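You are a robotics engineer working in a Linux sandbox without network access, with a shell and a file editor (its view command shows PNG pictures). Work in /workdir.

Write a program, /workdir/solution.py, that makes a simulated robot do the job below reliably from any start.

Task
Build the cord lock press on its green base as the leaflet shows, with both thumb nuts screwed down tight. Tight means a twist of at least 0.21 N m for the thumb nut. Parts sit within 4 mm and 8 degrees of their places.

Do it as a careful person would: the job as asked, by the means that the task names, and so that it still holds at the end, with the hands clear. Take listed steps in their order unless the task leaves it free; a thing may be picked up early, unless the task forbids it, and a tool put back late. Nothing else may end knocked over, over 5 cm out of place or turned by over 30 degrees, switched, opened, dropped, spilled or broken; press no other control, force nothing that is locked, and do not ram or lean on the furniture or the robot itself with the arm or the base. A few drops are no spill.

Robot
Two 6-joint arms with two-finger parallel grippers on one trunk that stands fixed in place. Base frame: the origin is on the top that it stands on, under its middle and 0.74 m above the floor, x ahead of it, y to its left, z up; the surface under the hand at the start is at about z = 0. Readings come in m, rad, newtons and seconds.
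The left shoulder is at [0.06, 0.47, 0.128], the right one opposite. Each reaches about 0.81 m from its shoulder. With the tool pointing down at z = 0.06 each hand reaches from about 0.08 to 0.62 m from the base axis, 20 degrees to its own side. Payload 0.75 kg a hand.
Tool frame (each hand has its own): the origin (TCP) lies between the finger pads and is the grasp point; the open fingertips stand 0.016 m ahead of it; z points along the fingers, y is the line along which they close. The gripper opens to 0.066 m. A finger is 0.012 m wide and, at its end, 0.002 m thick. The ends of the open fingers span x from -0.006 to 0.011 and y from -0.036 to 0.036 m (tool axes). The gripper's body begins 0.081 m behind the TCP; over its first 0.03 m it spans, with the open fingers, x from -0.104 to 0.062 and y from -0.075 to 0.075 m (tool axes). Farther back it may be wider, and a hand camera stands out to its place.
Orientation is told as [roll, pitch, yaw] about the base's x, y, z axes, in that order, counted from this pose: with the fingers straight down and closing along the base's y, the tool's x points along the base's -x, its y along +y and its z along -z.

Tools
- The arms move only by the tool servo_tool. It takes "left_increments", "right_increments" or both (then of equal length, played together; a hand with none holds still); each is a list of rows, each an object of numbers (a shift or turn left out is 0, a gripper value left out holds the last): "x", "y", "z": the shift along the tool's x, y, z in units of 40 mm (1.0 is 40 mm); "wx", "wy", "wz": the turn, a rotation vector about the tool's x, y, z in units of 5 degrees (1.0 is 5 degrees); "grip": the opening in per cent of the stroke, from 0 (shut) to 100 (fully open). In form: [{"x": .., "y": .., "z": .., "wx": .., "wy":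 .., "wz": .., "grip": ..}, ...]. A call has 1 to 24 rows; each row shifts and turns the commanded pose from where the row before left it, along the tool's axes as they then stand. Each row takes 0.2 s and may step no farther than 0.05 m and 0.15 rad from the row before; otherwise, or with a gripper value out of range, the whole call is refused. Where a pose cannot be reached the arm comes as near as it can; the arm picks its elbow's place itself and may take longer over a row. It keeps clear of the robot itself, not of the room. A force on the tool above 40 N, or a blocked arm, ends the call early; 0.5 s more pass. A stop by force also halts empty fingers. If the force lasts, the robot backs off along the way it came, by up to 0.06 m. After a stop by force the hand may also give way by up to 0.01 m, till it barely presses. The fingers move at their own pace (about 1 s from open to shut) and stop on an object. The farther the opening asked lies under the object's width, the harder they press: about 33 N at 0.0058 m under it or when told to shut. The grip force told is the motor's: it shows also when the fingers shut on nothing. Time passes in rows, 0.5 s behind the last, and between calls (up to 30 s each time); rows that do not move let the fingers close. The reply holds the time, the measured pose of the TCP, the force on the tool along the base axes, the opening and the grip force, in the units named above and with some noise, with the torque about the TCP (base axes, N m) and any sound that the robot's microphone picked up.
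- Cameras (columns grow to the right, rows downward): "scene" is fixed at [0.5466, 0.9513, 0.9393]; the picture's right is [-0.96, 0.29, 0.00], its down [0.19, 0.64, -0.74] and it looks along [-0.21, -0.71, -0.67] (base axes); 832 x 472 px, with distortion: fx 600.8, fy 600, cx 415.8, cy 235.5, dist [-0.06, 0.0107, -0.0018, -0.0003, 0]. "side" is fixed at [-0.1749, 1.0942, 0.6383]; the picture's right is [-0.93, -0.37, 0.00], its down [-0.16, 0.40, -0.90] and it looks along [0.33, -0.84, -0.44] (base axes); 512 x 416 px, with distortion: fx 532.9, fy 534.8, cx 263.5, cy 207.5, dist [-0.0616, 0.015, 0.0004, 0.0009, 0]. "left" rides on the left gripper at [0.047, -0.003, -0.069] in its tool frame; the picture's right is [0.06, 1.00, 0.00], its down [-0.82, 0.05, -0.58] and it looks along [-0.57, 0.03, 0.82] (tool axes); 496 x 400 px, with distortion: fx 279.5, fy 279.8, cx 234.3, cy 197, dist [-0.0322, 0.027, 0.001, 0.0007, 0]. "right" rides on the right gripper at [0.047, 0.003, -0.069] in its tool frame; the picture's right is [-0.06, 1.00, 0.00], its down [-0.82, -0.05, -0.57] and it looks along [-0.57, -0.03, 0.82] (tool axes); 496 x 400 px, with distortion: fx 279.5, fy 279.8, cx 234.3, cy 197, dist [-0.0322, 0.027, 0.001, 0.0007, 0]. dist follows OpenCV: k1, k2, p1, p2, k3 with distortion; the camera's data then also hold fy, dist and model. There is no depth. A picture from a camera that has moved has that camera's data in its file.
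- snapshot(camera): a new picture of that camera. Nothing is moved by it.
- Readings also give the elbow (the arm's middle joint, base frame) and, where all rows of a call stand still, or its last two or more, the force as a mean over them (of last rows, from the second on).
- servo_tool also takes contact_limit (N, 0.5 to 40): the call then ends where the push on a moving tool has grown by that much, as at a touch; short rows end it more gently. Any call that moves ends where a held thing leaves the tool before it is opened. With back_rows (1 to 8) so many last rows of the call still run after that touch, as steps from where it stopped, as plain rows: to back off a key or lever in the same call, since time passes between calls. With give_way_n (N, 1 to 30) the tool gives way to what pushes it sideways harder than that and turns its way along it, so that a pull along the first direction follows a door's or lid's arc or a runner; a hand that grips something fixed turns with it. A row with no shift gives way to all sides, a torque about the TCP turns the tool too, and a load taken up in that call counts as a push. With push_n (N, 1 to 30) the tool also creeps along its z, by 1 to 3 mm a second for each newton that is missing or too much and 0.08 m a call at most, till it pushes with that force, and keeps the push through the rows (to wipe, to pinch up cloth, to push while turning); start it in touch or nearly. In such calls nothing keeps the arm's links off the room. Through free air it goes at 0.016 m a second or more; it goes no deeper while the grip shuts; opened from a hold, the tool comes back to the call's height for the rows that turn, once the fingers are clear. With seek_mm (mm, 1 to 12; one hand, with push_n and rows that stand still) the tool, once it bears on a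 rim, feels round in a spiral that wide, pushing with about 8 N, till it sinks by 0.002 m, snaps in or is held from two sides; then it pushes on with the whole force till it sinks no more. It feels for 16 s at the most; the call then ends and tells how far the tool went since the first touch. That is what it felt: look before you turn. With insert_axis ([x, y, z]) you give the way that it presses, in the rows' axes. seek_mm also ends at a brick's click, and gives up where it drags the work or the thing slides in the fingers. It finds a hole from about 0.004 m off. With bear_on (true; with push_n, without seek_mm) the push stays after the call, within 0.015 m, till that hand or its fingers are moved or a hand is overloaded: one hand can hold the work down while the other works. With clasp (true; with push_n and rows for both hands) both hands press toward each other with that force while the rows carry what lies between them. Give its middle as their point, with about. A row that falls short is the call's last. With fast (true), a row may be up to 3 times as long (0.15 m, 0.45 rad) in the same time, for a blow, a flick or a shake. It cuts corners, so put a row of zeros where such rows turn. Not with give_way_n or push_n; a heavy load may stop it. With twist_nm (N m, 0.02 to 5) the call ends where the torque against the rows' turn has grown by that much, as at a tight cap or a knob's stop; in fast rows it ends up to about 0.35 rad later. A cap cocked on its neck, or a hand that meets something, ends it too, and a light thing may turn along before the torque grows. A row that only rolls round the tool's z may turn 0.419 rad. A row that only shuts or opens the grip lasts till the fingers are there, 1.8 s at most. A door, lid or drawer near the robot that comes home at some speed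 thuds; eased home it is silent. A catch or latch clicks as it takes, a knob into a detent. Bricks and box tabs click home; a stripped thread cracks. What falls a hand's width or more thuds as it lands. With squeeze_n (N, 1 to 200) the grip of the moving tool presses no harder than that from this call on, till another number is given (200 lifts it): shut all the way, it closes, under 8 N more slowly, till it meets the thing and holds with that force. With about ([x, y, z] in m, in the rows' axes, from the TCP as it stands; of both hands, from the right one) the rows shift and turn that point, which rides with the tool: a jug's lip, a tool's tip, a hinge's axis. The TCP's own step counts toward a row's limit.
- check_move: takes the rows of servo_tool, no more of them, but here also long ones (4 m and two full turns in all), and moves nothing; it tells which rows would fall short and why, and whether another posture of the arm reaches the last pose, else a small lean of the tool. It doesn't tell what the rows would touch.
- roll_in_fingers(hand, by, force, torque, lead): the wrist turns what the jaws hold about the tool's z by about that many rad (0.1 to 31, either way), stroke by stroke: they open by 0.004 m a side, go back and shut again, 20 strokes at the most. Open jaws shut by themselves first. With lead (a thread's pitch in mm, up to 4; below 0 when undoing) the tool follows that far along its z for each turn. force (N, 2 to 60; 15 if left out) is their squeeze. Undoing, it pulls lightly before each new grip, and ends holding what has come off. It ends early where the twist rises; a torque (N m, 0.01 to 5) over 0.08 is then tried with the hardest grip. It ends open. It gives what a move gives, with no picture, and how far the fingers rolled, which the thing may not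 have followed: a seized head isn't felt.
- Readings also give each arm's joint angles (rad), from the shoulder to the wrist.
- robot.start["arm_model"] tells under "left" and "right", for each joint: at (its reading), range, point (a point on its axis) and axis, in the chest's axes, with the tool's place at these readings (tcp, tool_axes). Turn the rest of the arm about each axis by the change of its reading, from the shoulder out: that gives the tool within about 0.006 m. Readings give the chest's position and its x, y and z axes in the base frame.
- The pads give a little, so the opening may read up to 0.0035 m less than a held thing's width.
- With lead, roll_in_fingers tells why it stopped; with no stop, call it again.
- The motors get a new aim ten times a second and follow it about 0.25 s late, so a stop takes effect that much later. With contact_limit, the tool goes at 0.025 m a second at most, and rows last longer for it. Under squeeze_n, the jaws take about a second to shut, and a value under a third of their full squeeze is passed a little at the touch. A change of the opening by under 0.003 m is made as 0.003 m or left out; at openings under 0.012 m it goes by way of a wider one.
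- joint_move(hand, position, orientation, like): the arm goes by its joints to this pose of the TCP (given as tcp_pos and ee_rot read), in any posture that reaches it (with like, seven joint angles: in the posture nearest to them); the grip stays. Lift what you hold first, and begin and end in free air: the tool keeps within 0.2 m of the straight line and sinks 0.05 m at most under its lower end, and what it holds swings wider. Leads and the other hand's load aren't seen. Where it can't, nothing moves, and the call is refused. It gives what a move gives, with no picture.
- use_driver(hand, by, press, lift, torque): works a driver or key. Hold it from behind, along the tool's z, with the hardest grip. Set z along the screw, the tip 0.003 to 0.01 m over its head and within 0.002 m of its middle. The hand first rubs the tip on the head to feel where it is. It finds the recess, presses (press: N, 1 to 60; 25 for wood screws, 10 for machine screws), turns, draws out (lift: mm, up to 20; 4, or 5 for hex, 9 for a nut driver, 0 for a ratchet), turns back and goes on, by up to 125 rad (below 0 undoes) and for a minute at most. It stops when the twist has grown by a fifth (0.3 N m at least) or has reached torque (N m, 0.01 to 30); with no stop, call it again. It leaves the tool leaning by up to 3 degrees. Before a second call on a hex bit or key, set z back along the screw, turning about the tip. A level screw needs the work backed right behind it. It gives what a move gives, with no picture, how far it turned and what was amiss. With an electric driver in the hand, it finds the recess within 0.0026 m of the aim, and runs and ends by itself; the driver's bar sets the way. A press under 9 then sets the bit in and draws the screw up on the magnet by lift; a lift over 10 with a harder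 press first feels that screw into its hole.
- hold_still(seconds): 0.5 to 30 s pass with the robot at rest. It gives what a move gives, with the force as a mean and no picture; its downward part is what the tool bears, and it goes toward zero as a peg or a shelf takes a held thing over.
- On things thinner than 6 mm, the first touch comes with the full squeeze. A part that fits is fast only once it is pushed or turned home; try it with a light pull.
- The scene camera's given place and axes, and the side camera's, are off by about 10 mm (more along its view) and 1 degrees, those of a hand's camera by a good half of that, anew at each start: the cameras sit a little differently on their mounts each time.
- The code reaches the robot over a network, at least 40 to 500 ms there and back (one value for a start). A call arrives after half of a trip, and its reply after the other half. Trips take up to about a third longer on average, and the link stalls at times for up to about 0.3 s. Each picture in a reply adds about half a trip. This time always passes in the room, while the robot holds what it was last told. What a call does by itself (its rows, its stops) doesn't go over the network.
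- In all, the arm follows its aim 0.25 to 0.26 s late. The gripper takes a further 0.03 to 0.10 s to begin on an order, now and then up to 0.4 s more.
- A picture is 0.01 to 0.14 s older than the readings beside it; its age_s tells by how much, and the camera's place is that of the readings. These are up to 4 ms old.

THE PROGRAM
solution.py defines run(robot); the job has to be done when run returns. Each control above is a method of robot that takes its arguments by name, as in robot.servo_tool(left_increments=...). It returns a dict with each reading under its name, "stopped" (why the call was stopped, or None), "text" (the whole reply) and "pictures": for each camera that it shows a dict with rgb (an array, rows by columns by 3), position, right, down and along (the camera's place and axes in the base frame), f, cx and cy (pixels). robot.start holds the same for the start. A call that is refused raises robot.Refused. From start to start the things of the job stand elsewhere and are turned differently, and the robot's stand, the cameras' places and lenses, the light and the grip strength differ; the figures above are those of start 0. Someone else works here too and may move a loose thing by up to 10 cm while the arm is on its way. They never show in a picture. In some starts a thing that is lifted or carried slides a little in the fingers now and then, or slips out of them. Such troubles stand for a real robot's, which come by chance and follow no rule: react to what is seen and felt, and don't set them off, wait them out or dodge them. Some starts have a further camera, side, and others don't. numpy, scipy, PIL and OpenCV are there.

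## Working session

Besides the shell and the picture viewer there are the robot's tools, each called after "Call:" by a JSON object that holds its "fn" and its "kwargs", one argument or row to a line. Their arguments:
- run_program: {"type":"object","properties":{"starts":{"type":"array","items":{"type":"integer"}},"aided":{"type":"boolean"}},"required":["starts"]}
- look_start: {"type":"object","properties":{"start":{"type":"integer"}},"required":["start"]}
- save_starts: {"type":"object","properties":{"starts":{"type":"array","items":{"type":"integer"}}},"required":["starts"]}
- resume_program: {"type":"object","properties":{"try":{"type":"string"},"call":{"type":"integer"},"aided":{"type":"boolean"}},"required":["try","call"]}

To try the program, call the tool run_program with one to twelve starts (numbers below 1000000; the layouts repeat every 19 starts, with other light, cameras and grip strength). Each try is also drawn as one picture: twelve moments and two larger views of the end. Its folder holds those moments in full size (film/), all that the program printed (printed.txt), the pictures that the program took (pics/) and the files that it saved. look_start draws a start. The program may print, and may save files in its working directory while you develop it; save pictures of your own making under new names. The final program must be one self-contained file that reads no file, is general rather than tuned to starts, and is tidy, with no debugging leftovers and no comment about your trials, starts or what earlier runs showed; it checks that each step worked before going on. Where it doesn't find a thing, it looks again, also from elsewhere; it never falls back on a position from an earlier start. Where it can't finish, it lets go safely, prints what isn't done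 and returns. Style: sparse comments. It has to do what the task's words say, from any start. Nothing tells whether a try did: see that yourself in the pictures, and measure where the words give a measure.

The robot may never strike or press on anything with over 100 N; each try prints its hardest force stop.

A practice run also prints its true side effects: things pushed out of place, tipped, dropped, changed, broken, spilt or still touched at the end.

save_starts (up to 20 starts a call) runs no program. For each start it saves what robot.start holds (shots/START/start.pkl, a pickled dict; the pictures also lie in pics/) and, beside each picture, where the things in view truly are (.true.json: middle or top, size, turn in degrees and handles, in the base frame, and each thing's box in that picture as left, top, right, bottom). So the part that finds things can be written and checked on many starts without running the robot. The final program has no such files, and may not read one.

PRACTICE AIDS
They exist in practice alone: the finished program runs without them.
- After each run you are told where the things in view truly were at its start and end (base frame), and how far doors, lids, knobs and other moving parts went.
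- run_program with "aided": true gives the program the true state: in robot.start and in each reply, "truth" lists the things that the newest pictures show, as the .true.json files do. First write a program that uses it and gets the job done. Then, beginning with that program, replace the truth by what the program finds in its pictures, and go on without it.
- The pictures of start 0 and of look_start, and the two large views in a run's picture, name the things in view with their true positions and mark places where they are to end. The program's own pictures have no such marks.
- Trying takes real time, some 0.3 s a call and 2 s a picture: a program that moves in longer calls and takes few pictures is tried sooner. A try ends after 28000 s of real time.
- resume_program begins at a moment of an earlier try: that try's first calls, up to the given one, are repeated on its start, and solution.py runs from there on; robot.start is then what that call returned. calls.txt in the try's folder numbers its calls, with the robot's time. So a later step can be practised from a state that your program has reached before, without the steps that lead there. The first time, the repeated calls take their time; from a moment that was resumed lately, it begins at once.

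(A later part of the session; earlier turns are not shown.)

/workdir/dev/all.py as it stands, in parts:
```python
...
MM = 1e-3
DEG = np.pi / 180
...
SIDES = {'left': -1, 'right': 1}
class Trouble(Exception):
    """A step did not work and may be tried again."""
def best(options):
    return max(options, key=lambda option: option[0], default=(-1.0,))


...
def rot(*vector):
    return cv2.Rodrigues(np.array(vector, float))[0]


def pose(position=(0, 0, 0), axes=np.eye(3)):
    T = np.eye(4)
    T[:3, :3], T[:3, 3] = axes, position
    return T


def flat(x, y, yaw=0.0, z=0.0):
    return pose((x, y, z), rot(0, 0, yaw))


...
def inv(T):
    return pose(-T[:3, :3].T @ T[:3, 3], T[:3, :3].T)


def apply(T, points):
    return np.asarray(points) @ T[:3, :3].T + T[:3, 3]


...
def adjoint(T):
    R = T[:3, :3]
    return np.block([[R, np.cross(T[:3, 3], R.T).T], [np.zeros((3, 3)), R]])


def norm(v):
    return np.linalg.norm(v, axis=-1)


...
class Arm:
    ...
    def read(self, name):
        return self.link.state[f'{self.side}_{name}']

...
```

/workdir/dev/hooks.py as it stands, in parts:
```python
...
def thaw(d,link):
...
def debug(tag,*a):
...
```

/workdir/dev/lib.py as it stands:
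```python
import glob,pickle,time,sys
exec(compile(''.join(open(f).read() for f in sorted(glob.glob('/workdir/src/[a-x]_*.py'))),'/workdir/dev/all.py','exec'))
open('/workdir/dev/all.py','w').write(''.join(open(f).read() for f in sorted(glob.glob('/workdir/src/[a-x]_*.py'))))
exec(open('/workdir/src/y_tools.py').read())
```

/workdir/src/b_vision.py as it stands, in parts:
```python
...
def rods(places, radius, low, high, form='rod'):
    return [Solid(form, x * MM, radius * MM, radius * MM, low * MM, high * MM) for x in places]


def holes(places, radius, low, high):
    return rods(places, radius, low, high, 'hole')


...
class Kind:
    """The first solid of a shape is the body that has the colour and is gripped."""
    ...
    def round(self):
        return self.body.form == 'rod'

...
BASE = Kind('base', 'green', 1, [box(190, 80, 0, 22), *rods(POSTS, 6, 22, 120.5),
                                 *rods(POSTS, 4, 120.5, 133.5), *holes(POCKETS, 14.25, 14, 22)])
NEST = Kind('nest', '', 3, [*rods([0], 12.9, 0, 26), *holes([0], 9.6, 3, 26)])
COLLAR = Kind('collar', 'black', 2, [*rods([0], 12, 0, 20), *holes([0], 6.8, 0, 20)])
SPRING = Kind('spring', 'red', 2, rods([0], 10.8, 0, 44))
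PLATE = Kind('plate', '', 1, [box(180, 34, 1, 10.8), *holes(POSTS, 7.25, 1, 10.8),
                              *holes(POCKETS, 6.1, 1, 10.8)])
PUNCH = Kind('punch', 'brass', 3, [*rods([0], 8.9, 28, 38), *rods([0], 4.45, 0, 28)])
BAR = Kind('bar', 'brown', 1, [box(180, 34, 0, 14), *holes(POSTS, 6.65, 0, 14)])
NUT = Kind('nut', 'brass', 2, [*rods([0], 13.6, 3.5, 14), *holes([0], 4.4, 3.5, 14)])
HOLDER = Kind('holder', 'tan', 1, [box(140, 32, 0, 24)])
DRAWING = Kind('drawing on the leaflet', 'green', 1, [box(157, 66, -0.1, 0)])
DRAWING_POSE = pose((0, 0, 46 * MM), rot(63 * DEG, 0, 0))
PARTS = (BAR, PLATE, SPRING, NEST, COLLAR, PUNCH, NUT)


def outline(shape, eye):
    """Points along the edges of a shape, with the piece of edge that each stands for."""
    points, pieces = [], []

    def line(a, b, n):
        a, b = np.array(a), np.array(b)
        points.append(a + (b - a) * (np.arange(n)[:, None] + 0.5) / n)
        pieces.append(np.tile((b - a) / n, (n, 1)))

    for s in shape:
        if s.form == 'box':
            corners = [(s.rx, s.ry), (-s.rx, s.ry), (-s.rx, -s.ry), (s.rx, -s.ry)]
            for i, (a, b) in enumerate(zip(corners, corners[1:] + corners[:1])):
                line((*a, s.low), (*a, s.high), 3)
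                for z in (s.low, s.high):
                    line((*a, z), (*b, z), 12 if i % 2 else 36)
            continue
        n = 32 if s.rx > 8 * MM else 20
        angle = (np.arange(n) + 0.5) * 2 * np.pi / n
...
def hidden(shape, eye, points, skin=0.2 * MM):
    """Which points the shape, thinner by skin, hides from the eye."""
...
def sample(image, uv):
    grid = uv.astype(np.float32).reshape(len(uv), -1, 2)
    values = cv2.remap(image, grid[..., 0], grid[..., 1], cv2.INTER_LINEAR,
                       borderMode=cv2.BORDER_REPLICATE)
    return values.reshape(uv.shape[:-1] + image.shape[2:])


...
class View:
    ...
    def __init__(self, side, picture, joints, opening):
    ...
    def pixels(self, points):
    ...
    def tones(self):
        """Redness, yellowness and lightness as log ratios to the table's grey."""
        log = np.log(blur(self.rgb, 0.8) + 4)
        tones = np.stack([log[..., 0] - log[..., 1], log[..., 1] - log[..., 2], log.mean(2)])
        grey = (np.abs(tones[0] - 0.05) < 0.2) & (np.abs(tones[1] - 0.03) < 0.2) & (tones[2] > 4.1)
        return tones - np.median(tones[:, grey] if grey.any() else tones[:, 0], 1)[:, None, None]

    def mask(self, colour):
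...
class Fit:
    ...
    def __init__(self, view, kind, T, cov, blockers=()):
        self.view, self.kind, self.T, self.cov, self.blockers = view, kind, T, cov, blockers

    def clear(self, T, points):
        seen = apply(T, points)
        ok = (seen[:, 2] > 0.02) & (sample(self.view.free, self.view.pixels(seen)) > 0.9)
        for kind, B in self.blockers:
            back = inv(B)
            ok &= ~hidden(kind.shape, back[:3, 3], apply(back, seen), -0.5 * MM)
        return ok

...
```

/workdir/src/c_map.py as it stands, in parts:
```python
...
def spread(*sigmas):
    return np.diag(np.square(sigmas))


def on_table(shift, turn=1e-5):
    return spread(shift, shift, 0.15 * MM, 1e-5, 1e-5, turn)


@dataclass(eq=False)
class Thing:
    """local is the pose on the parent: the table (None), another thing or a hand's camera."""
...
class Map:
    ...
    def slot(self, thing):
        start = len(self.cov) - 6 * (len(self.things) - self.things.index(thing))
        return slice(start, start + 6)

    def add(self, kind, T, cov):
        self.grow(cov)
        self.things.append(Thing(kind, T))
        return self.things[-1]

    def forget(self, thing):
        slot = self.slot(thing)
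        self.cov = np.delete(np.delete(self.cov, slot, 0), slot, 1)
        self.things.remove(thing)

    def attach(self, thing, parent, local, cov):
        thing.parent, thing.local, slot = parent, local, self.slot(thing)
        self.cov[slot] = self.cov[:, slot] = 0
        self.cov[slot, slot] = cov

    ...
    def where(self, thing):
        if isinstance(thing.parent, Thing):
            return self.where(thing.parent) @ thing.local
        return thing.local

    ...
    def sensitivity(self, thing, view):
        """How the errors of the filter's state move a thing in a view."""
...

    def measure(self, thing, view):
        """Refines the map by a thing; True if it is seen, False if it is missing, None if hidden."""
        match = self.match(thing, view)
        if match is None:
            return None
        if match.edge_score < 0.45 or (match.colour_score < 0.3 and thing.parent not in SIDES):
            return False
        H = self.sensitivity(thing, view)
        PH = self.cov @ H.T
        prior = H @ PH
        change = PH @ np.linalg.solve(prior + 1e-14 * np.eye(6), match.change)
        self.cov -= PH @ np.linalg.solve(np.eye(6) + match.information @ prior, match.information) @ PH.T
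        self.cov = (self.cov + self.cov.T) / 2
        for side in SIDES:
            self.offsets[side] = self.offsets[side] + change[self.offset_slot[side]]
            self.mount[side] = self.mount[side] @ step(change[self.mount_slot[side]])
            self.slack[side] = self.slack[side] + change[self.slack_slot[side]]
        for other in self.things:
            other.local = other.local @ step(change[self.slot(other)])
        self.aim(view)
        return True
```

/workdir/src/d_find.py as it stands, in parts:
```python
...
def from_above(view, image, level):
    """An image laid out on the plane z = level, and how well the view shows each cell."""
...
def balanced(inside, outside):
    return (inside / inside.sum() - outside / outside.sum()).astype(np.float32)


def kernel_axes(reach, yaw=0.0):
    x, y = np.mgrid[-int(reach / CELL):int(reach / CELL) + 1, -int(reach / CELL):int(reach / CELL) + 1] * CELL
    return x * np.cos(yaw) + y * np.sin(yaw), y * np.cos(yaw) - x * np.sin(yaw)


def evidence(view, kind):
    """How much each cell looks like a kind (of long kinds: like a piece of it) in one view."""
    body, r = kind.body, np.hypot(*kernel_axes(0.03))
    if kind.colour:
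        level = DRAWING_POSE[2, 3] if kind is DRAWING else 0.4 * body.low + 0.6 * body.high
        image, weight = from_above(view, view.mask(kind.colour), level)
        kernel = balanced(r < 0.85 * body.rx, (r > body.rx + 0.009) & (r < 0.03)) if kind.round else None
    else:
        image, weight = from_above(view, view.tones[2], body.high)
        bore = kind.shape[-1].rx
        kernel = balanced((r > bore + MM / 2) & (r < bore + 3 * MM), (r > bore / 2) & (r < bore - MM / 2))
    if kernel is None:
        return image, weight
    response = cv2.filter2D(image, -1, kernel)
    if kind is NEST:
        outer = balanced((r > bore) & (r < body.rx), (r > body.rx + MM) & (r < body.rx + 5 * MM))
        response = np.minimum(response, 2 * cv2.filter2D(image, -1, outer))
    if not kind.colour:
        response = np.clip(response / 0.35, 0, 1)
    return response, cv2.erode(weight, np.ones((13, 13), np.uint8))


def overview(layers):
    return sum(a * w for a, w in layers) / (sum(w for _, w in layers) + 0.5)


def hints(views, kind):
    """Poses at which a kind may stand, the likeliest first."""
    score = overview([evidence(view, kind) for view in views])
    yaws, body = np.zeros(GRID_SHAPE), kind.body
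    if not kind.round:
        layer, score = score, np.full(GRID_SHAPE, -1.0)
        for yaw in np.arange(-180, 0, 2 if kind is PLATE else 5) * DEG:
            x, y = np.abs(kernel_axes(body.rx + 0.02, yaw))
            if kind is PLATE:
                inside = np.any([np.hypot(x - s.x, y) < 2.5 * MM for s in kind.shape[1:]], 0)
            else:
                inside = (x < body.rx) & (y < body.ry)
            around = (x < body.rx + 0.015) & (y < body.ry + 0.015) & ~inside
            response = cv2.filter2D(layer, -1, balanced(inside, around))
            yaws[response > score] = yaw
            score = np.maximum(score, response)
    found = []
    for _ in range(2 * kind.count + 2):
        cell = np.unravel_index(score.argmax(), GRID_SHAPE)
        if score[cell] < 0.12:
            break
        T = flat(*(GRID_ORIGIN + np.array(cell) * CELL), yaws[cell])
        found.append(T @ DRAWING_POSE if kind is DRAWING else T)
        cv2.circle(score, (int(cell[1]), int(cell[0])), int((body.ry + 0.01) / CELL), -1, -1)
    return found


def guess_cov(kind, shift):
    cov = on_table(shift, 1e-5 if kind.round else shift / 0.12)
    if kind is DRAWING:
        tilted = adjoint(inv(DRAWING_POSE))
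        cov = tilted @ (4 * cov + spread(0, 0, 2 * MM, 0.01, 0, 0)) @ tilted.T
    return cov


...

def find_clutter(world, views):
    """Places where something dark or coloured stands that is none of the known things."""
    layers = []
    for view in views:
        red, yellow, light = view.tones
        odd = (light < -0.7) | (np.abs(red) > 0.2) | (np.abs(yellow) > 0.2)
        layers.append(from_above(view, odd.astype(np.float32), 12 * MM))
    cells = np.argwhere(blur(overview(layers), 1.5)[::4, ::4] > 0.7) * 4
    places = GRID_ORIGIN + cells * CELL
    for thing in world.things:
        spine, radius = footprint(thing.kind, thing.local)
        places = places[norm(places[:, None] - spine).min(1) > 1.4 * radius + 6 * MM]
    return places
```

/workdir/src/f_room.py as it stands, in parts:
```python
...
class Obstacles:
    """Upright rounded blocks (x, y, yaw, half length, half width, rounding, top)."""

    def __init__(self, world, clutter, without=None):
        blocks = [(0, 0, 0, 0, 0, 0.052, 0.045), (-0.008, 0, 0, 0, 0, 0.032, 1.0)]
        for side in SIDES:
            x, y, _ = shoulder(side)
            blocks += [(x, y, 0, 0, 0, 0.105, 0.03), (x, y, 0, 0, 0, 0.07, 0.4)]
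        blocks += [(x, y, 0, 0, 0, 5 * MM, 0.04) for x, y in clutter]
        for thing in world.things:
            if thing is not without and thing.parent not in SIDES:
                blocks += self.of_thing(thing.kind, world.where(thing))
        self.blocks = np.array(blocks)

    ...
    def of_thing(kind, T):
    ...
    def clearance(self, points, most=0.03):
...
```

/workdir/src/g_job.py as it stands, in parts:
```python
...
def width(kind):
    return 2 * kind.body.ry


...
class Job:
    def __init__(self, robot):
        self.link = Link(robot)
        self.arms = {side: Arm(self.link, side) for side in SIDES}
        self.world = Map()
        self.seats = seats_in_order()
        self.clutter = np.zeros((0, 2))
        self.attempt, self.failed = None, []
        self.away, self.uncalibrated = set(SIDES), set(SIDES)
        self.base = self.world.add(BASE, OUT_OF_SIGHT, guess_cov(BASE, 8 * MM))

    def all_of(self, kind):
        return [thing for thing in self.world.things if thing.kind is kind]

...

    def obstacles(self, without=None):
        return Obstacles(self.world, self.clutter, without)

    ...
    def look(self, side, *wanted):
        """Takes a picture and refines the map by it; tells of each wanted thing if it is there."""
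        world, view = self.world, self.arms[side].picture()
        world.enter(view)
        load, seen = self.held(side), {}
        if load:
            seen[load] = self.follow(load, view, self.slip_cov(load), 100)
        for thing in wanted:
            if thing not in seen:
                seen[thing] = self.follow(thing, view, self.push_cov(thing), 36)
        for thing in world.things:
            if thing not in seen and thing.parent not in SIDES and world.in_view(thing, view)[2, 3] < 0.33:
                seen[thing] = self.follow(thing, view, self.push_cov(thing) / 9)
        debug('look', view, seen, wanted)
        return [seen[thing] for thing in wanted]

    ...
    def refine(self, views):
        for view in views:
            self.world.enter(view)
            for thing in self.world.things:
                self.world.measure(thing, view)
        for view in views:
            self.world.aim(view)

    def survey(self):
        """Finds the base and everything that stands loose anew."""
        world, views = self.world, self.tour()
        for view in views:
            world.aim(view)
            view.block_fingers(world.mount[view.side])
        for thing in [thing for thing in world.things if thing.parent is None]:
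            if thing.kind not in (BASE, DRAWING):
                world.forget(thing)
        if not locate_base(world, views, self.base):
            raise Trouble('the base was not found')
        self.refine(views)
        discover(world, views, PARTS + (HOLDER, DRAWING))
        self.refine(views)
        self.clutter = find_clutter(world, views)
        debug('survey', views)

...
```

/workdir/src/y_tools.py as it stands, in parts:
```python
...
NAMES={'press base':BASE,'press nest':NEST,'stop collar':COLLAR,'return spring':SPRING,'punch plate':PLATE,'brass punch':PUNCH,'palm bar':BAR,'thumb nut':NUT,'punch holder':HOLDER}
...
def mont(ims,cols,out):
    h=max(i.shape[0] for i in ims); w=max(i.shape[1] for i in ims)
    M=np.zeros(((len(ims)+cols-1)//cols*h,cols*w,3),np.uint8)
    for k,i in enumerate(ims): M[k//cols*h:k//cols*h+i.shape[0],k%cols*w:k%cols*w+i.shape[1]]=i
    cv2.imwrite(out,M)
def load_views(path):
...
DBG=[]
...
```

Call:
{"fn": "run_program", "kwargs": {
  "starts": [16,17,18,21],
  "aided": true
}}

```text
start 16: the program ran to its end; ended at 472 s after 292 calls; force stops 0; side effects: lk housing5 tipped; lk housing5 was pushed out of place; picture: runs/018_start16/film.png
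truly, at the start (base frame, m): press base middle [0.331, 0.032, 0.067], turned -97.0 degrees; press nest middle [0.166, 0.295, 0.013], turned 144.0 degrees; brass punch middle [0.406, -0.108, 0.019], turned 173.0 degrees; press nest middle [0.112, -0.112, 0.013], turned -32.0 degrees; brass punch middle [0.172, -0.043, 0.019], turned 170.0 degrees; press nest middle [0.279, 0.338, 0.013], turned -12.0 degrees; brass punch middle [0.301, -0.231, 0.019], turned 161.0 degrees; stop collar middle [0.439, 0.198, 0.01], turned -110.0 degrees; return spring middle [0.227, 0.066, 0.023], turned -95.0 degrees; stop collar middle [0.404, 0.278, 0.01], turned -55.0 degrees; return spring middle [0.365, -0.114, 0.023], turned 26.0 degrees; punch plate middle [0.158, 0.165, 0.006], turned 38.0 degrees; palm bar middle [0.443, 0.038, 0.007], turned -88.0 degrees; thumb nut middle [0.406, -0.186, 0.007], turned -20.0 degrees; thumb nut middle [0.244, -0.197, 0.007], turned -120.0 degrees; punch holder middle [0.26, -0.12, 0.012], turned 0.0 degrees
truly, at the end (base frame, m): press base middle [0.331, 0.032, 0.067], turned -97.0 degrees; press nest middle [0.165, 0.301, 0.013], turned 148.0 degrees; brass punch middle [0.398, -0.084, 0.008], turned 92.0 degrees; press nest middle [0.107, -0.151, 0.013], turned -1.0 degrees; brass punch middle [0.224, -0.033, 0.019], turned 15.0 degrees; press nest middle [0.26, 0.354, 0.013], turned 53.0 degrees; brass punch middle [0.3, -0.214, 0.008], turned 176.0 degrees; stop collar middle [0.456, 0.222, 0.011], turned 76.0 degrees; return spring middle [0.212, 0.143, 0.023], turned 123.0 degrees; stop collar middle [0.325, 0.288, 0.011], turned -99.0 degrees; return spring middle [0.465, -0.102, 0.01], turned -10.0 degrees; punch plate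 middle [0.158, 0.165, 0.006], turned 38.0 degrees; palm bar middle [0.443, 0.038, 0.007], turned -88.0 degrees; thumb nut middle [0.2, -0.159, 0.007], turned -133.0 degrees; thumb nut middle [0.245, -0.2, 0.007], turned -127.0 degrees; large housing middle [0.215, 0.421, 0.015], turned -82.0 degrees

start 17: the program ran to its end; ended at 434 s after 280 calls; force stops 0; side effects: none; picture: runs/018_start17/film.png
truly, at the start (base frame, m): press base middle [0.289, -0.071, 0.067], turned -91.0 degrees; press nest middle [0.129, 0.171, 0.013], turned -80.0 degrees; brass punch middle [0.101, -0.244, 0.019], turned -157.0 degrees; press nest middle [0.087, 0.056, 0.013], turned 130.0 degrees; brass punch middle [0.356, 0.059, 0.019], turned -31.0 degrees; press nest middle [0.404, -0.132, 0.013], turned 163.0 degrees; brass punch middle [0.472, -0.302, 0.019], turned 33.0 degrees; stop collar middle [0.295, 0.105, 0.01], turned 143.0 degrees; return spring middle [0.312, 0.214, 0.023], turned -6.0 degrees; stop collar middle [0.143, -0.02, 0.01], turned 144.0 degrees; return spring middle [0.137, 0.031, 0.023], turned 96.0 degrees; punch plate middle [0.201, -0.076, 0.006], turned -91.0 degrees; palm bar middle [0.312, -0.372, 0.007], turned 102.0 degrees; thumb nut middle [0.383, -0.276, 0.007], turned 73.0 degrees; thumb nut middle [0.141, -0.107, 0.007], turned -3.0 degrees; punch holder middle [0.26, -0.22, 0.012], turned 0.0 degrees
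truly, at the end (base frame, m): press base middle [0.289, -0.071, 0.067], turned -91.0 degrees; press nest middle [0.092, 0.179, 0.013], turned -37.0 degrees; brass punch middle [0.081, -0.326, 0.008], turned 178.0 degrees; press nest middle [0.111, -0.004, 0.013], turned -121.0 degrees; brass punch middle [0.359, 0.043, 0.008], turned -29.0 degrees; press nest middle [0.436, -0.264, 0.013], turned 33.0 degrees; brass punch middle [0.481, -0.326, 0.008], turned 26.0 degrees; stop collar middle [0.269, 0.043, 0.01], turned 158.0 degrees; return spring middle [0.345, 0.331, 0.01], turned -31.0 degrees; stop collar middle [0.156, -0.026, 0.011], turned 158.0 degrees; return spring middle [0.052, 0.051, 0.01], turned 7.0 degrees; punch plate middle [0.201, -0.076, 0.006], turned -91.0 degrees; palm bar middle [0.308, -0.374, 0.007], turned 102.0 degrees; thumb nut middle [0.341, -0.367, 0.013], turned 169.0 degrees; thumb nut middle [0.042, -0.268, 0.007], turned 78.0 degrees; large housing middle [0.21, 0.44, 0.018], turned -85.0 degrees

start 18: the program ran to its end; ended at 400 s after 277 calls; force stops 0; side effects: none; picture: runs/018_start18/film.png
truly, at the start (base frame, m): press base middle [0.3, -0.17, 0.067], turned -90.0 degrees; press nest middle [0.431, 0.079, 0.013], turned 178.0 degrees; brass punch middle [0.243, -0.388, 0.019], turned -84.0 degrees; press nest middle [0.314, 0.035, 0.013], turned -163.0 degrees; brass punch middle [0.195, -0.059, 0.019], turned -126.0 degrees; press nest middle [0.151, 0.124, 0.013], turned 142.0 degrees; brass punch middle [0.265, -0.014, 0.019], turned 83.0 degrees; stop collar middle [0.144, -0.028, 0.01], turned 71.0 degrees; return spring middle [0.414, 0.018, 0.023], turned 84.0 degrees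; stop collar middle [0.349, 0.139, 0.01], turned 152.0 degrees; return spring middle [0.216, -0.121, 0.023], turned 113.0 degrees; punch plate middle [0.127, -0.187, 0.006], turned 117.0 degrees; palm bar middle [0.404, -0.134, 0.007], turned -78.0 degrees; thumb nut middle [0.444, -0.414, 0.007], turned -56.0 degrees; thumb nut middle [0.329, -0.42, 0.007], turned 145.0 degrees; punch holder middle [0.26, -0.32, 0.012], turned 0.0 degrees
truly, at the end (base frame, m): press base middle [0.3, -0.17, 0.067], turned -90.0 degrees; press nest middle [0.429, 0.081, 0.013], turned -177.0 degrees; brass punch middle [0.273, -0.408, 0.008], turned -113.0 degrees; press nest middle [0.313, 0.039, 0.013], turned -164.0 degrees; brass punch middle [0.192, -0.043, 0.008], turned -161.0 degrees; press nest middle [0.149, 0.127, 0.013], turned 148.0 degrees; brass punch middle [0.14, 0.042, 0.008], turned 72.0 degrees; stop collar middle [0.149, -0.04, 0.01], turned 69.0 degrees; return spring middle [0.407, 0.029, 0.023], turned 81.0 degrees; stop collar middle [0.362, 0.202, 0.01], turned 150.0 degrees; return spring middle [0.238, -0.092, 0.01], turned 150.0 degrees; punch plate middle [0.127, -0.187, 0.006], turned 117.0 degrees; palm bar middle [0.404, -0.134, 0.007], turned -78.0 degrees; thumb nut middle [0.508, -0.455, 0.007], turned -81.0 degrees; thumb nut middle [0.328, -0.42, 0.007], turned 158.0 degrees; large housing middle [0.21, 0.34, 0.018], turned -85.0 degrees

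start 21: the program ran to its end; ended at 395 s after 266 calls; force stops 0; side effects: none; picture: runs/018_start21/film.png
truly, at the start (base frame, m): press base middle [0.322, -0.037, 0.067], turned -106.0 degrees; press nest middle [0.418, 0.097, 0.013], turned -100.0 degrees; brass punch middle [0.295, -0.28, 0.019], turned 64.0 degrees; press nest middle [0.211, -0.16, 0.013], turned 42.0 degrees; brass punch middle [0.223, -0.054, 0.019], turned -127.0 degrees; press nest middle [0.147, 0.022, 0.013], turned -82.0 degrees; brass punch middle [0.435, -0.064, 0.019], turned 133.0 degrees; stop collar middle [0.502, 0.169, 0.01], turned 81.0 degrees; return spring middle [0.356, 0.115, 0.023], turned 163.0 degrees; stop collar middle [0.167, -0.027, 0.01], turned 8.0 degrees; return spring middle [0.249, 0.159, 0.023], turned -66.0 degrees; punch plate middle [0.135, -0.226, 0.006], turned 105.0 degrees; palm bar middle [0.5, -0.049, 0.007], turned -92.0 degrees; thumb nut middle [0.344, -0.375, 0.007], turned -33.0 degrees; thumb nut middle [0.441, -0.242, 0.007], turned -89.0 degrees; punch holder middle [0.31, -0.22, 0.012], turned 0.0 degrees
truly, at the end (base frame, m): press base middle [0.322, -0.037, 0.067], turned -106.0 degrees; press nest middle [0.417, 0.136, 0.013], turned 176.0 degrees; brass punch middle [0.297, -0.267, 0.019], turned -75.0 degrees; press nest middle [0.392, -0.156, 0.013], turned 132.0 degrees; brass punch middle [0.227, -0.02, 0.008], turned -174.0 degrees; press nest middle [0.148, 0.022, 0.013], turned -83.0 degrees; brass punch middle [0.434, -0.067, 0.019], turned 130.0 degrees; stop collar middle [0.424, 0.204, 0.01], turned 83.0 degrees; return spring middle [0.354, 0.116, 0.023], turned 166.0 degrees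; stop collar middle [0.143, -0.051, 0.011], turned -92.0 degrees; return spring middle [0.197, 0.154, 0.01], turned -88.0 degrees; punch plate middle [0.135, -0.226, 0.006], turned 105.0 degrees; palm bar middle [0.5, -0.049, 0.007], turned -92.0 degrees; thumb nut middle [0.339, -0.373, 0.007], turned -34.0 degrees; thumb nut middle [0.442, -0.243, 0.007], turned -87.0 degrees; large housing middle [0.26, 0.44, 0.018], turned -85.0 degrees
```

```bash
cd /workdir; for s in 16 17 18 21; do echo "== $s"; grep 'REST\|TROUBLE' runs/018_start$s/log.txt | grep -v 'base\|holder\|plate\|bar' | awk '{printf "%s:%s ", $3, $NF}'; echo; done; cat > dev/e11.py <<'E'
from lib import *
ims=[]
for r in ['018_start16','018_start17','018_start18','018_start21']:
    V,_=load_views(f'/workdir/runs/{r}/rec.pkl'); V=V[-20:]; seen={}
    for v in V:
        for t in v.truth or []:
            if t['name'] in NAMES and NAMES[t['name']].round and t.get('tilt',0)>20: seen[(t['name'],*np.round(t['centre'],2))]=t
    for k,t in sorted(seen.items()):
        c=[]
        for v in V:
            p=apply(inv(v.camera),[t['centre']]); uv=v.pixels(p)[0]
            if p[0,2]>.05 and 40<uv[0]<456 and 30<uv[1]<230: c.append((norm(p[0]),v,uv))
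        if not c: print('unseen',r,t); continue
        d,v,uv=min(c,key=lambda x:x[0]); a=cv2.getRectSubPix(v.rgb[:,:,::-1].copy(),(90,90),tuple(map(float,uv))); a=cv2.resize(a,(180,180),interpolation=cv2.INTER_CUBIC)
        cv2.putText(a,f"{r[-2:]} {t['name'].split()[1]} {t['tilt']} {d:.2f}",(2,12),0,.42,(0,0,255)); ims.append(a)
mont(ims,8,'v.png')
E
cd dev; python e11.py
```

```text
== 16
brass:81 brass:180 brass:81 press:0 press:90 press:0 return:180 return:90 stop:90 stop:90 thumb:180 thumb:0 
== 17
brass:81 brass:81 brass:81 press:0 press:180 press:90 return:90 return:90 stop:0 stop:90 thumb:90 thumb:0 
== 18
the:was brass:81 brass:81 brass:81 press:0 press:0 press:0 return:0 return:90 stop:0 stop:0 thumb:0 thumb:0 
== 21
the:was brass:180 brass:81 brass:0 press:91 press:180 press:0 return:0 return:90 stop:0 stop:90 thumb:0 thumb:0 
```

View /workdir/dev/v.png

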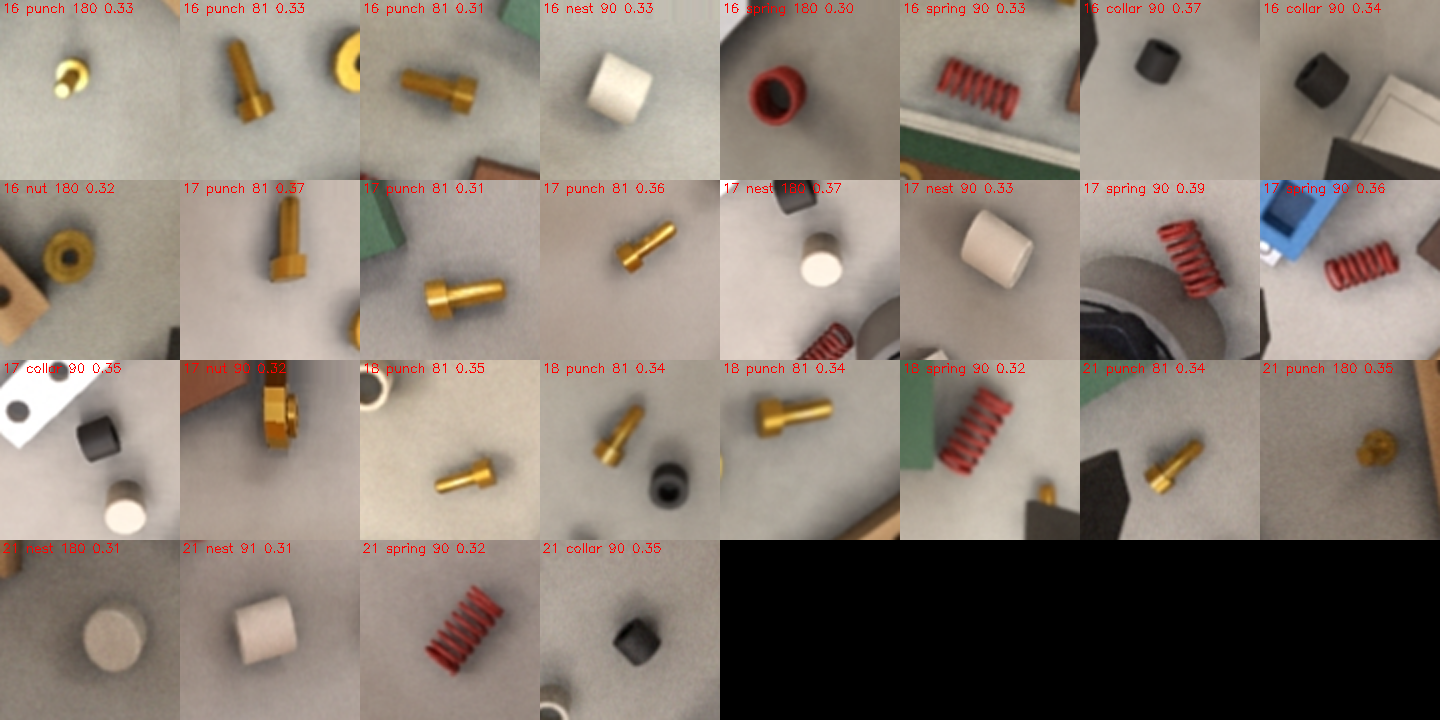

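```bash
cd /workdir; cp -r src /workdir/dev/src_v1; python - <<'E'
def sub(f,a,b,n=1):
    s=open(f).read(); assert s.count(a)==n,(f,a,s.count(a)); open(f,'w').write(s.replace(a,b))
def between(f,a,b,new):
    s=open(f).read(); i=s.index(a); j=s.index(b,i) if b else len(s); open(f,'w').write(s[:i]+new+s[j:])
b='src/b_vision.py'
sub(b,"""NUT = Kind('nut', 'brass', 2, [*rods([0], 13.6, 3.5, 14), *holes([0], 4.4, 3.5, 14)])""",
"""NUT = Kind('nut', 'brass', 2, [*rods([0], 13.6, 3.8, 14), *rods([0], 7.9, 0, 3.8), *holes([0], 4.4, 0, 14)])""")
sub(b,"""PARTS = (BAR, PLATE, SPRING, NEST, COLLAR, PUNCH, NUT)
""","""PARTS = (BAR, PLATE, SPRING, NEST, COLLAR, PUNCH, NUT)
REVERSIBLE = (COLLAR, SPRING)
UPRIGHT, LYING, INVERTED = range(3)


def resting(kind, rest):
    \"\"\"The pose of a part that rests on the table in one of the three ways.\"\"\"
    if rest == UPRIGHT:
        return np.eye(4)
    lean = np.pi if rest == INVERTED else (81 if kind is PUNCH else 90) * DEG
    lowest = min(z * np.cos(lean) - s.rx * np.sin(lean) for s in kind.solids for z in (s.low, s.high))
    return pose((-kind.height / 2 * np.sin(lean), 0, -lowest), rot(0, lean, 0))


def rest_of(T):
    return int(T[2, 2] < 0.7) + int(T[2, 2] < -0.7)


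def middle_of(kind, T):
    return apply(T, (0, 0, kind.height / 2))
""")
c='src/c_map.py'
between(c,'def on_table','@dataclass(eq=False)\nclass Thing','''def level_cov(kind, T, shift, rise=0.15 * MM):
    """Doubt about a thing that can only slide and turn on what it rests on, in its own frame."""
    turn = 0 if kind.round and rest_of(T) != LYING else shift / kind.size
    A = adjoint(inv(T) @ pose(middle_of(kind, T)))
    return A @ spread(shift, shift, rise, 1e-5, 1e-5, turn + 1e-5) @ A.T


''')
between(c,'    def measure(','        for side in SIDES:\n            self.offsets','''    def measure(self, thing, view, alone=False):
        """Refines the map, or the thing alone; True if it is seen, False if missing, None if hidden."""
        match = self.match(thing, view)
        if match is None:
            return None
        if match.edge_score < 0.45 or (match.colour_score < 0.3 and thing.parent not in SIDES):
            return False
        H = self.sensitivity(thing, view)
        PH = self.cov @ H.T
        prior = H @ PH
        frozen = np.full(len(PH), float(alone))
        frozen[self.slot(thing)] = 0
        change = (1 - frozen) * (PH @ np.linalg.solve(prior + 1e-14 * np.eye(6), match.change))
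        gain = PH @ np.linalg.solve(np.eye(6) + match.information @ prior, match.information) @ PH.T
        self.cov -= (1 - np.outer(frozen, frozen)) * (gain + gain.T) / 2
''')
d='src/d_find.py'
sub(d,'''def evidence(view, kind):
    """How much each cell looks like a kind (of long kinds: like a piece of it) in one view."""
    body, r = kind.body, np.hypot(*kernel_axes(0.03))
    if kind.colour:
''','''def evidence(view, kind, fallen):
    """How much each cell looks like a kind (of long kinds: like a piece of it) in one view."""
    body, r = kind.body, np.hypot(*kernel_axes(0.03))
    if fallen:
        image, weight = from_above(view, view.mask(kind.colour) if kind.colour else view.tones[2], 14 * MM)
        kernel = balanced(r < 0.75 * body.rx, r > 0.021)
    elif kind.colour:
''')
sub(d,"    if kind is NEST:\n        outer","    if kind is NEST and not fallen:\n        outer")
sub(d,'''def hints(views, kind):
    """Poses at which a kind may stand, the likeliest first."""
    score = overview([evidence(view, kind) for view in views])
''','''def hints(views, kind, fallen=False, most=4):
    """Poses at which a kind may stand, the likeliest first."""
    score = overview([evidence(view, kind, fallen) for view in views])
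''')
sub(d,"for _ in range(2 * kind.count + 2):","for _ in range(most):")
between(d,'def guess_cov','def find_clutter','''def guess_cov(kind, T, shift):
    if kind is DRAWING:
        return level_cov(kind, T, 2 * shift, 2 * MM) + spread(0, 0, 0, 0.01, 0, 0)
    return level_cov(kind, T, shift)


def best_views(views, point, count):
    def shows(view):
        seen = apply(inv(view.camera), [point])
        return seen[0, 2] > 0.03 and sample(view.free, view.pixels(seen))[0] == 1

    return sorted(filter(shows, views), key=lambda v: norm(v.camera[:3, 3] - point - (0, 0, 0.1)))[:count]


def rate(world, views, thing):
    """How well the best placed views agree that a thing is where the map has it."""
    top = apply(world.where(thing), (0, 0, thing.kind.body.high))
    matches = [world.match(thing, view) for view in best_views(views, top, 6)]
    scores = sorted(m.edge_score * min(1, 0.5 + m.colour_score) for m in matches if m)
    return np.mean(scores[len(scores) // 3:]) if scores else 0.0


def try_guess(world, views, kind, T, shift):
    """Fits a thing to the views without changing the map; gives its rating and pose."""
    thing = world.add(kind, T, guess_cov(kind, T, shift))
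    for view in best_views(views, middle_of(kind, T), 5):
        world.measure(thing, view, alone=True)
    score = rate(world, views, thing)
    world.forget(thing)
    return score, thing.local


def locate_base(world, views, base):
    """Sets the base, with what it carries, where the views show it; false if they do not."""
    before, rated = base.local, []
    for T in [before] + hints(views, BASE, most=2):
        T = T if T[:3, 0] @ before[:3, 0] > 0 else T @ flat(0, 0, np.pi)
        world.attach(base, None, T, guess_cov(BASE, T, 8 * MM))
        rated.append((rate(world, views, base), T))
    debug('base', [round(r[0], 2) for r in rated])
    score, T = best(rated)
    world.attach(base, None, T if score > 0.55 else before, guess_cov(BASE, T, 8 * MM))
    return score > 0.55


def footprint(kind, T):
    """Points along a thing's middle line, and its half width."""
    body = kind.body
    axis, reach = (T[:3, 2], kind.height / 2) if kind.round else (T[:3, 0], body.rx)
    along = np.linspace(-1, 1, 15) * max(reach - body.ry, 0)
    return (middle_of(kind, T) + np.outer(along, axis))[:, :2], body.ry


def overlap(kind, T, other, B):
    (a, ra), (b, rb) = footprint(kind, T), footprint(other, B)
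    return norm(a[:, None] - b).min() < 0.65 * (ra + rb)


def ways_to_rest(kind):
    ways = [resting(kind, UPRIGHT)] + [resting(kind, INVERTED)] * (kind not in REVERSIBLE)
    yaws = np.arange(0, 180 if kind in REVERSIBLE else 360, 20) * DEG
    return ways + [flat(0, 0, yaw) @ resting(kind, LYING) for yaw in yaws]


def discover(world, views, kinds, fallen, is_open):
    """Adds to the map what the views show of the kinds that it lacks, at places that are open."""
    def lacking(kind):
        return kind.count - sum(t.kind is kind for t in world.things)

    def free(kind, T):
        return is_open(T) and not any(overlap(kind, T, t.kind, t.local) for t in world.things if t.parent is None)

    rated = []
    for kind in filter(lacking, kinds):
        places, ways, shift = hints(views, kind, most=2 * kind.count + 2), [np.eye(4)], 2.5 * MM
        if fallen and kind.round:
            places, ways, shift = places + hints(views, kind, True, 40), ways_to_rest(kind), 4 * MM
        tried = []
        for T in places:
            if free(kind, T) and len(tried) < 8 and all(norm(T[:2, 3] - p) > 8 * MM for p in tried):
                tried.append(T[:2, 3])
                options = [try_guess(world, views, kind, T @ way, shift) for way in ways]
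                debug('rated', kind, T, options)
                rated.append((*best(options), kind))
    for score, T, kind in sorted(rated, key=lambda r: -r[0]):
        if score > 0.6 and lacking(kind) and free(kind, T):
            world.add(kind, T, guess_cov(kind, T, 2 * MM))


''')
g='src/g_job.py'
sub(g,"guess_cov(BASE, 8 * MM))","np.zeros((6, 6)))")
between(g,"        for thing in [thing for thing in world.things if thing.parent is None]:","        debug('survey', views)",'''        loose = [thing for thing in world.things if thing.parent is None and thing.kind not in (BASE, DRAWING)]
        for thing in loose:
            world.forget(thing)
        if not locate_base(world, views, self.base):
            raise Trouble('the base was not found')
        self.refine(views)
        for thing in loose:
            score, T = try_guess(world, views, thing.kind, thing.local, 1.5 * MM)
            debug('kept', thing.kind.name, score)
            if score > 0.65:
                world.add(thing.kind, T, guess_cov(thing.kind, T, 2 * MM))
        discover(world, views, [DRAWING], False, lambda T: True)
        fixed = Obstacles(self.all_of(DRAWING), world, self.first_clutter)
        discover(world, views, PARTS + (HOLDER,), bool(loose), lambda T: fixed.clearance(T[None, :3, 3] + (0, 0, 0.02)) > 0)
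        self.refine(views)
        self.clutter = find_clutter(world, views)
        if not loose:
            self.first_clutter = self.clutter
''')
sub(g,"self.clutter = np.zeros((0, 2))","self.clutter = self.first_clutter = np.zeros((0, 2))")
sub(g,"""    def obstacles(self, without=None):
        return Obstacles(self.world, self.clutter, without)""","""    def obstacles(self, *without):
        things = [thing for thing in self.world.things if thing not in without and thing.parent not in SIDES]
        return Obstacles(things, self.world, self.clutter)""")
f='src/f_room.py'
sub(f,"def __init__(self, world, clutter, without=None):","def __init__(self, things, world, clutter):")
sub(f,"""        for thing in world.things:
            if thing is not without and thing.parent not in SIDES:
                blocks += self.of_thing(thing.kind, world.where(thing))
""","""        for thing in things:
            blocks += self.of_thing(thing.kind, world.where(thing))
""")
E
cat > dev/e12.py <<'E'
from lib import *
import os
exec(open('/workdir/dev/hooks.py').read().split("LOG=open")[0]+"KINDS={k.name:k for k in list(NAMES.values())+[DRAWING]}\n"+'def thaw'+open('/workdir/dev/hooks.py').read().split('def thaw')[1].split('def truth_of')[0])
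def load(r,ck=None):
    cks=sorted(int(f[:-4]) for f in os.listdir(f'/workdir/runs/{r}/ck')); n=ck or cks[-1]
    V,_=load_views(f'/workdir/runs/{r}/rec.pkl'); V=[v for v in V if v.n<=n][-20:]
    job=thaw(pickle.load(open(f'/workdir/runs/{r}/ck/{n}.pkl','rb')),None); job.tour=lambda:V
    job.first_clutter=thaw(pickle.load(open(f'/workdir/runs/{r}/ck/{cks[0]}.pkl','rb')),None).clutter; job.__dict__.setdefault('failed',[])
    seen={}
    for v in V:
        for t in v.truth or []:
            if t['name'] in NAMES: seen[(t['name'],*np.round(t['centre'],2))]=t
    return job,V,list(seen.values())
def describe(kind,T):
    a=T[:3,2]; return f"{'ULI'[rest_of(T)]}"+(f"{np.arctan2(a[1],a[0])/DEG:.0f}" if rest_of(T)==LYING else '')
if __name__=='__main__':
  for r in sys.argv[1:]:
    job,V,truth=load(r); DBG.clear(); t0=time.time(); job.survey(); print('==',r,'%.0fs'%(time.time()-t0),'kept',[round(a[2],2) for a in DBG if a[0]=='kept'])
    for a in DBG:
        if a[0]!='rated': continue
        _,kind,T,opts=a; opts=sorted(opts,key=lambda o:-o[0]); s,B=opts[0]; c=middle_of(kind,B)
        m=[t for t in truth if norm(np.array(t['centre'])-c)<.012]
        alt=[(o[0],describe(kind,o[1])) for o in opts if o[1][:3,2]@B[:3,2]<.9 and not(kind in REVERSIBLE and o[1][:3,2]@B[:3,2]<-.9)][:1]
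        if s>.5 or (m and NAMES[m[0]['name']] is kind): print(f' {kind.name} {c[:2]} {s:.2f} {describe(kind,B)} alt',*[f'{x:.2f} {y}' for x,y in alt],'|',*[f"{t['name'].split()[1]} {t['tilt']} {t['yaw']} e{norm(np.array(t['centre'])-c)*1e3:.0f}" for t in m])
    for t in truth:
        if NAMES[t['name']].round and t['centre'][2]<.026 and not any(th.kind is NAMES[t['name']] and norm(middle_of(th.kind,job.world.where(th))-t['centre'])<.012 for th in job.world.things): print('  MISSED',t['name'],t['centre'],t['tilt'])
E
cd dev; export OMP_NUM_THREADS=1; (python e12.py 018_start16 018_start17 > /tmp/a.txt 2>&1 &  python e12.py 018_start18 018_start21 > /tmp/b.txt 2>&1; wait); cat /tmp/a.txt /tmp/b.txt
```

```text
== 018_start16 137s kept [np.float64(0.99), np.float64(0.99), np.float64(0.86)]
 spring [0.21 0.14] 0.94 U alt 0.37 L101 | spring 180 123.0 e1
 spring [ 0.46 -0.1 ] 0.58 L92 alt 0.30 U | spring 90 -10.0 e3
 spring [ 0.46 -0.1 ] 0.58 L92 alt 0.23 L0 | spring 90 -10.0 e3
 spring [ 0.46 -0.1 ] 0.66 L81 alt 0.29 L120 | spring 90 -10.0 e1
 spring [0.21 0.14] 0.94 U alt 0.47 L96 | spring 180 123.0 e2
 nest [0.26 0.36] 0.85 U alt 0.83 I | nest 0 53.0 e2
 nest [0.16 0.3 ] 0.88 U alt 0.87 I | nest 0 148.0 e2
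 nest [ 0.48 -0.07] 0.57 L-91 alt 0.54 L90 |
 nest [ 0.48 -0.09] 0.65 L-90 alt 0.61 L89 |
 nest [ 0.48 -0.03] 0.56 L89 alt 0.55 L-91 |
 nest [ 0.48 -0.12] 0.59 L-142 alt 0.58 L143 |
 nest [ 0.5  -0.17] 0.76 L85 alt 0.76 L-95 |
 collar [0.45 0.22] 0.83 L-12 alt 0.59 L79 | collar 90 76.0 e1
 collar [0.33 0.29] 0.81 L168 alt 0.61 L84 | collar 90 -99.0 e3
 collar [0.22 0.42] 0.56 L7 alt 0.53 L159 |
 collar [0.22 0.43] 0.68 L0 alt 0.48 L100 |
 collar [ 0.21 -0.14] 0.62 L55 alt 0.54 L145 |
 collar [ 0.29 -0.05] 0.59 L172 alt 0.57 L82 |
 punch [ 0.2  -0.15] 0.57 I alt 0.56 L-77 |
 punch [ 0.22 -0.03] 0.88 I alt 0.62 L133 | punch 180 15.0 e2
 punch [ 0.4  -0.08] 0.92 L93 alt 0.59 L178 | punch 81 92.0 e2
 punch [ 0.3  -0.21] 0.87 L90 alt 0.56 I | punch 81 176.0 e2
 punch [ 0.4  -0.08] 0.93 L94 alt 0.64 L179 | punch 81 92.0 e1
 punch [ 0.2  -0.15] 0.57 L-142 alt 0.51 L-83 | nut 180 -133.0 e6
 nut [ 0.24 -0.2 ] 0.84 U alt 0.56 I | nut 0 -127.0 e2
 nut [ 0.2  -0.16] 0.86 U alt 0.82 I | nut 180 -133.0 e2
 nut [ 0.4  -0.08] 0.56 L-166 alt 0.56 L19 | punch 81 92.0 e8
 nut [ 0.3  -0.21] 0.55 L-165 alt 0.54 L-102 | punch 81 176.0 e9
 nut [ 0.22 -0.03] 0.67 L-1 alt 0.67 L-169 | punch 180 15.0 e6
 nut [ 0.4  -0.09] 0.54 L-174 alt 0.48 L3 | punch 81 92.0 e8
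  MISSED press nest [0.107, -0.151, 0.013] 90
== 018_start17 108s kept [np.float64(0.99), np.float64(0.99), np.float64(0.95)]
 spring [0.05 0.05] 0.77 L97 alt 0.32 U | spring 90 7.0 e3
 spring [0.34 0.33] 0.70 L58 alt 0.40 U | spring 90 -31.0 e4
 spring [0.05 0.05] 0.76 L96 alt 0.28 L60 | spring 90 7.0 e3
 spring [0.35 0.34] 0.51 L59 alt 0.37 U | spring 90 -31.0 e9
 nest [0.09 0.18] 0.91 U alt 0.91 I | nest 0 -37.0 e2
 nest [0.34 0.41] 0.52 L177 alt 0.51 L-3 |
 nest [0.34 0.44] 0.54 L-174 alt 0.51 I |
 nest [0.35 0.39] 0.50 L90 alt 0.50 L-167 |
 nest [0.34 0.37] 0.59 L-11 alt 0.58 L-176 |
 nest [0.34 0.46] 0.62 L180 alt 0.56 L-10 |
 nest [ 0.5  -0.15] 0.53 L-162 alt 0.51 L17 |
 nest [ 0.5  -0.13] 0.53 L-174 alt 0.50 L-141 |
 collar [0.27 0.04] 0.96 U alt 0.64 L-0 | collar 0 158.0 e2
 collar [ 0.15 -0.03] 0.83 L67 alt 0.58 L154 | collar 90 158.0 e3
 punch [ 0.04 -0.28] 0.52 L135 alt 0.49 I | nut 0 78.0 e8
 punch [ 0.08 -0.33] 0.90 L75 alt 0.68 I | punch 81 178.0 e2
 punch [ 0.34 -0.38] 0.66 L73 alt 0.61 I |
 punch [ 0.48 -0.33] 0.79 L-60 alt 0.60 L-29 | punch 81 26.0 e5
 punch [0.36 0.04] 0.86 L-99 alt 0.59 I | punch 81 -29.0 e2
 punch [0.36 0.04] 0.86 L-99 alt 0.59 I | punch 81 -29.0 e2
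 punch [ 0.48 -0.33] 0.78 L-68 alt 0.60 L-29 | punch 81 26.0 e3
 nut [ 0.04 -0.27] 0.88 U alt 0.61 I | nut 0 78.0 e4
 nut [ 0.34 -0.37] 0.91 L-101 alt 0.78 L75 | nut 90 169.0 e2
 nut [0.36 0.03] 0.57 L86 alt 0.55 L156 |
 nut [ 0.48 -0.33] 0.66 L-162 alt 0.62 L20 | punch 81 26.0 e7
 nut [ 0.08 -0.32] 0.53 L83 alt 0.52 I | punch 81 178.0 e11
 nut [0.36 0.04] 0.52 L-8 alt 0.51 L163 | punch 81 -29.0 e6
  MISSED press nest [0.111, -0.004, 0.013] 180
  MISSED press nest [0.436, -0.264, 0.013] 90
== 018_start18 115s kept [np.float64(1.0), np.float64(0.99), np.float64(0.9)]
 spring [0.41 0.03] 1.00 U alt 0.51 L140 | spring 0 81.0 e3
 spring [ 0.24 -0.09] 0.64 L59 alt 0.39 U | spring 90 150.0 e4
 spring [ 0.24 -0.09] 0.58 L60 alt 0.31 U | spring 90 150.0 e3
 spring [0.41 0.03] 1.00 U alt 0.73 L141 | spring 0 81.0 e2
 spring [0.41 0.03] 0.98 U alt 0.22 L140 | spring 0 81.0 e3
 nest [0.15 0.13] 0.94 I alt 0.92 U | nest 0 148.0 e3
 nest [0.31 0.04] 0.92 I alt 0.89 U | nest 0 -164.0 e2
 nest [0.43 0.08] 0.90 I alt 0.88 U | nest 0 -177.0 e2
 nest [0.55 0.45] 0.57 L67 alt 0.52 L126 |
 nest [0.34 0.35] 0.53 L-180 alt 0.47 L92 |
 nest [0.34 0.38] 0.54 L-177 alt 0.50 L2 |
 nest [0.34 0.34] 0.55 L-172 alt 0.47 L-0 |
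 collar [0.36 0.2 ] 0.95 U alt 0.70 L19 | collar 0 150.0 e3
 collar [ 0.15 -0.04] 0.95 U alt 0.63 L82 | collar 0 69.0 e2
 collar [ 0.31 -0.25] 0.80 L176 alt 0.64 L87 |
 punch [ 0.5  -0.45] 0.51 I alt 0.44 L-134 |
 punch [ 0.27 -0.41] 0.84 L-31 alt 0.51 L60 | punch 81 -113.0 e3
 punch [0.14 0.05] 0.84 L-28 alt 0.55 L140 | punch 81 72.0 e4
 punch [ 0.51 -0.46] 0.51 L146 alt 0.50 I | nut 0 -81.0 e9
 punch [ 0.19 -0.04] 0.91 L100 alt 0.59 L63 | punch 81 -161.0 e2
 nut [ 0.33 -0.42] 0.85 U alt 0.57 I | nut 0 158.0 e2
 nut [ 0.51 -0.45] 0.93 U alt 0.74 L117 | nut 0 -81.0 e2
 nut [0.15 0.04] 0.62 L144 alt 0.55 L-40 |
 nut [ 0.19 -0.04] 0.52 L171 alt 0.47 L-159 | punch 81 -161.0 e9
== 018_start21 101s kept [np.float64(0.83), np.float64(0.98), np.float64(0.9)]
 drawing on the leaflet [ 0.56 -0.19] 0.69 L-177 alt |
 spring [0.35 0.12] 0.98 U alt 0.45 L156 | spring 0 166.0 e4
 spring [0.19 0.15] 0.73 L0 alt 0.44 U | spring 90 -88.0 e5
 spring [0.2  0.15] 0.62 L-2 alt 0.48 U | spring 90 -88.0 e2
 spring [0.19 0.15] 0.69 L-3 alt 0.39 U | spring 90 -88.0 e6
 spring [0.35 0.11] 1.00 U alt 0.57 L156 | spring 0 166.0 e4
 nest [0.14 0.02] 0.94 I alt 0.91 U | nest 0 -83.0 e4
 nest [0.38 0.39] 0.53 L175 alt 0.45 L80 |
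 nest [0.39 0.44] 0.51 L180 alt 0.49 L-20 |
 nest [0.39 0.48] 0.58 L-173 alt 0.54 L6 |
 nest [0.45 0.4 ] 0.58 L91 alt 0.51 L21 |
 collar [0.42 0.21] 0.95 U alt 0.60 L8 | collar 0 83.0 e6
 collar [ 0.14 -0.05] 0.93 L178 alt 0.58 L94 | collar 90 -92.0 e4
 punch [ 0.43 -0.07] 0.95 U alt 0.52 L100 | punch 0 130.0 e4
 punch [ 0.33 -0.37] 0.51 L-43 alt 0.50 L-5 | nut 0 -34.0 e9
 punch [ 0.29 -0.27] 0.86 I alt 0.66 L-154 | punch 180 -75.0 e3
 punch [ 0.22 -0.02] 0.93 L84 alt 0.63 I | punch 81 -174.0 e3
 punch [ 0.22 -0.02] 0.92 L84 alt 0.71 L-86 | punch 81 -174.0 e3
 punch [ 0.22 -0.02] 0.93 L84 alt 0.65 L117 | punch 81 -174.0 e3
 nut [ 0.44 -0.24] 0.93 U alt 0.62 I | nut 0 -87.0 e4
 nut [ 0.33 -0.37] 0.93 U alt 0.57 L-38 | nut 0 -34.0 e5
 nut [ 0.29 -0.26] 0.60 L-7 alt 0.59 L-108 | punch 180 -75.0 e7
 nut [ 0.23 -0.01] 0.68 L177 alt 0.59 L-21 | punch 81 -174.0 e8
 nut [ 0.43 -0.06] 0.51 L-39 alt 0.46 L67 | punch 0 130.0 e6
 nut [ 0.23 -0.03] 0.59 L173 alt 0.49 U | punch 81 -174.0 e8
  MISSED press nest [0.417, 0.136, 0.013] 91
  MISSED press nest [0.392, -0.156, 0.013] 180
```

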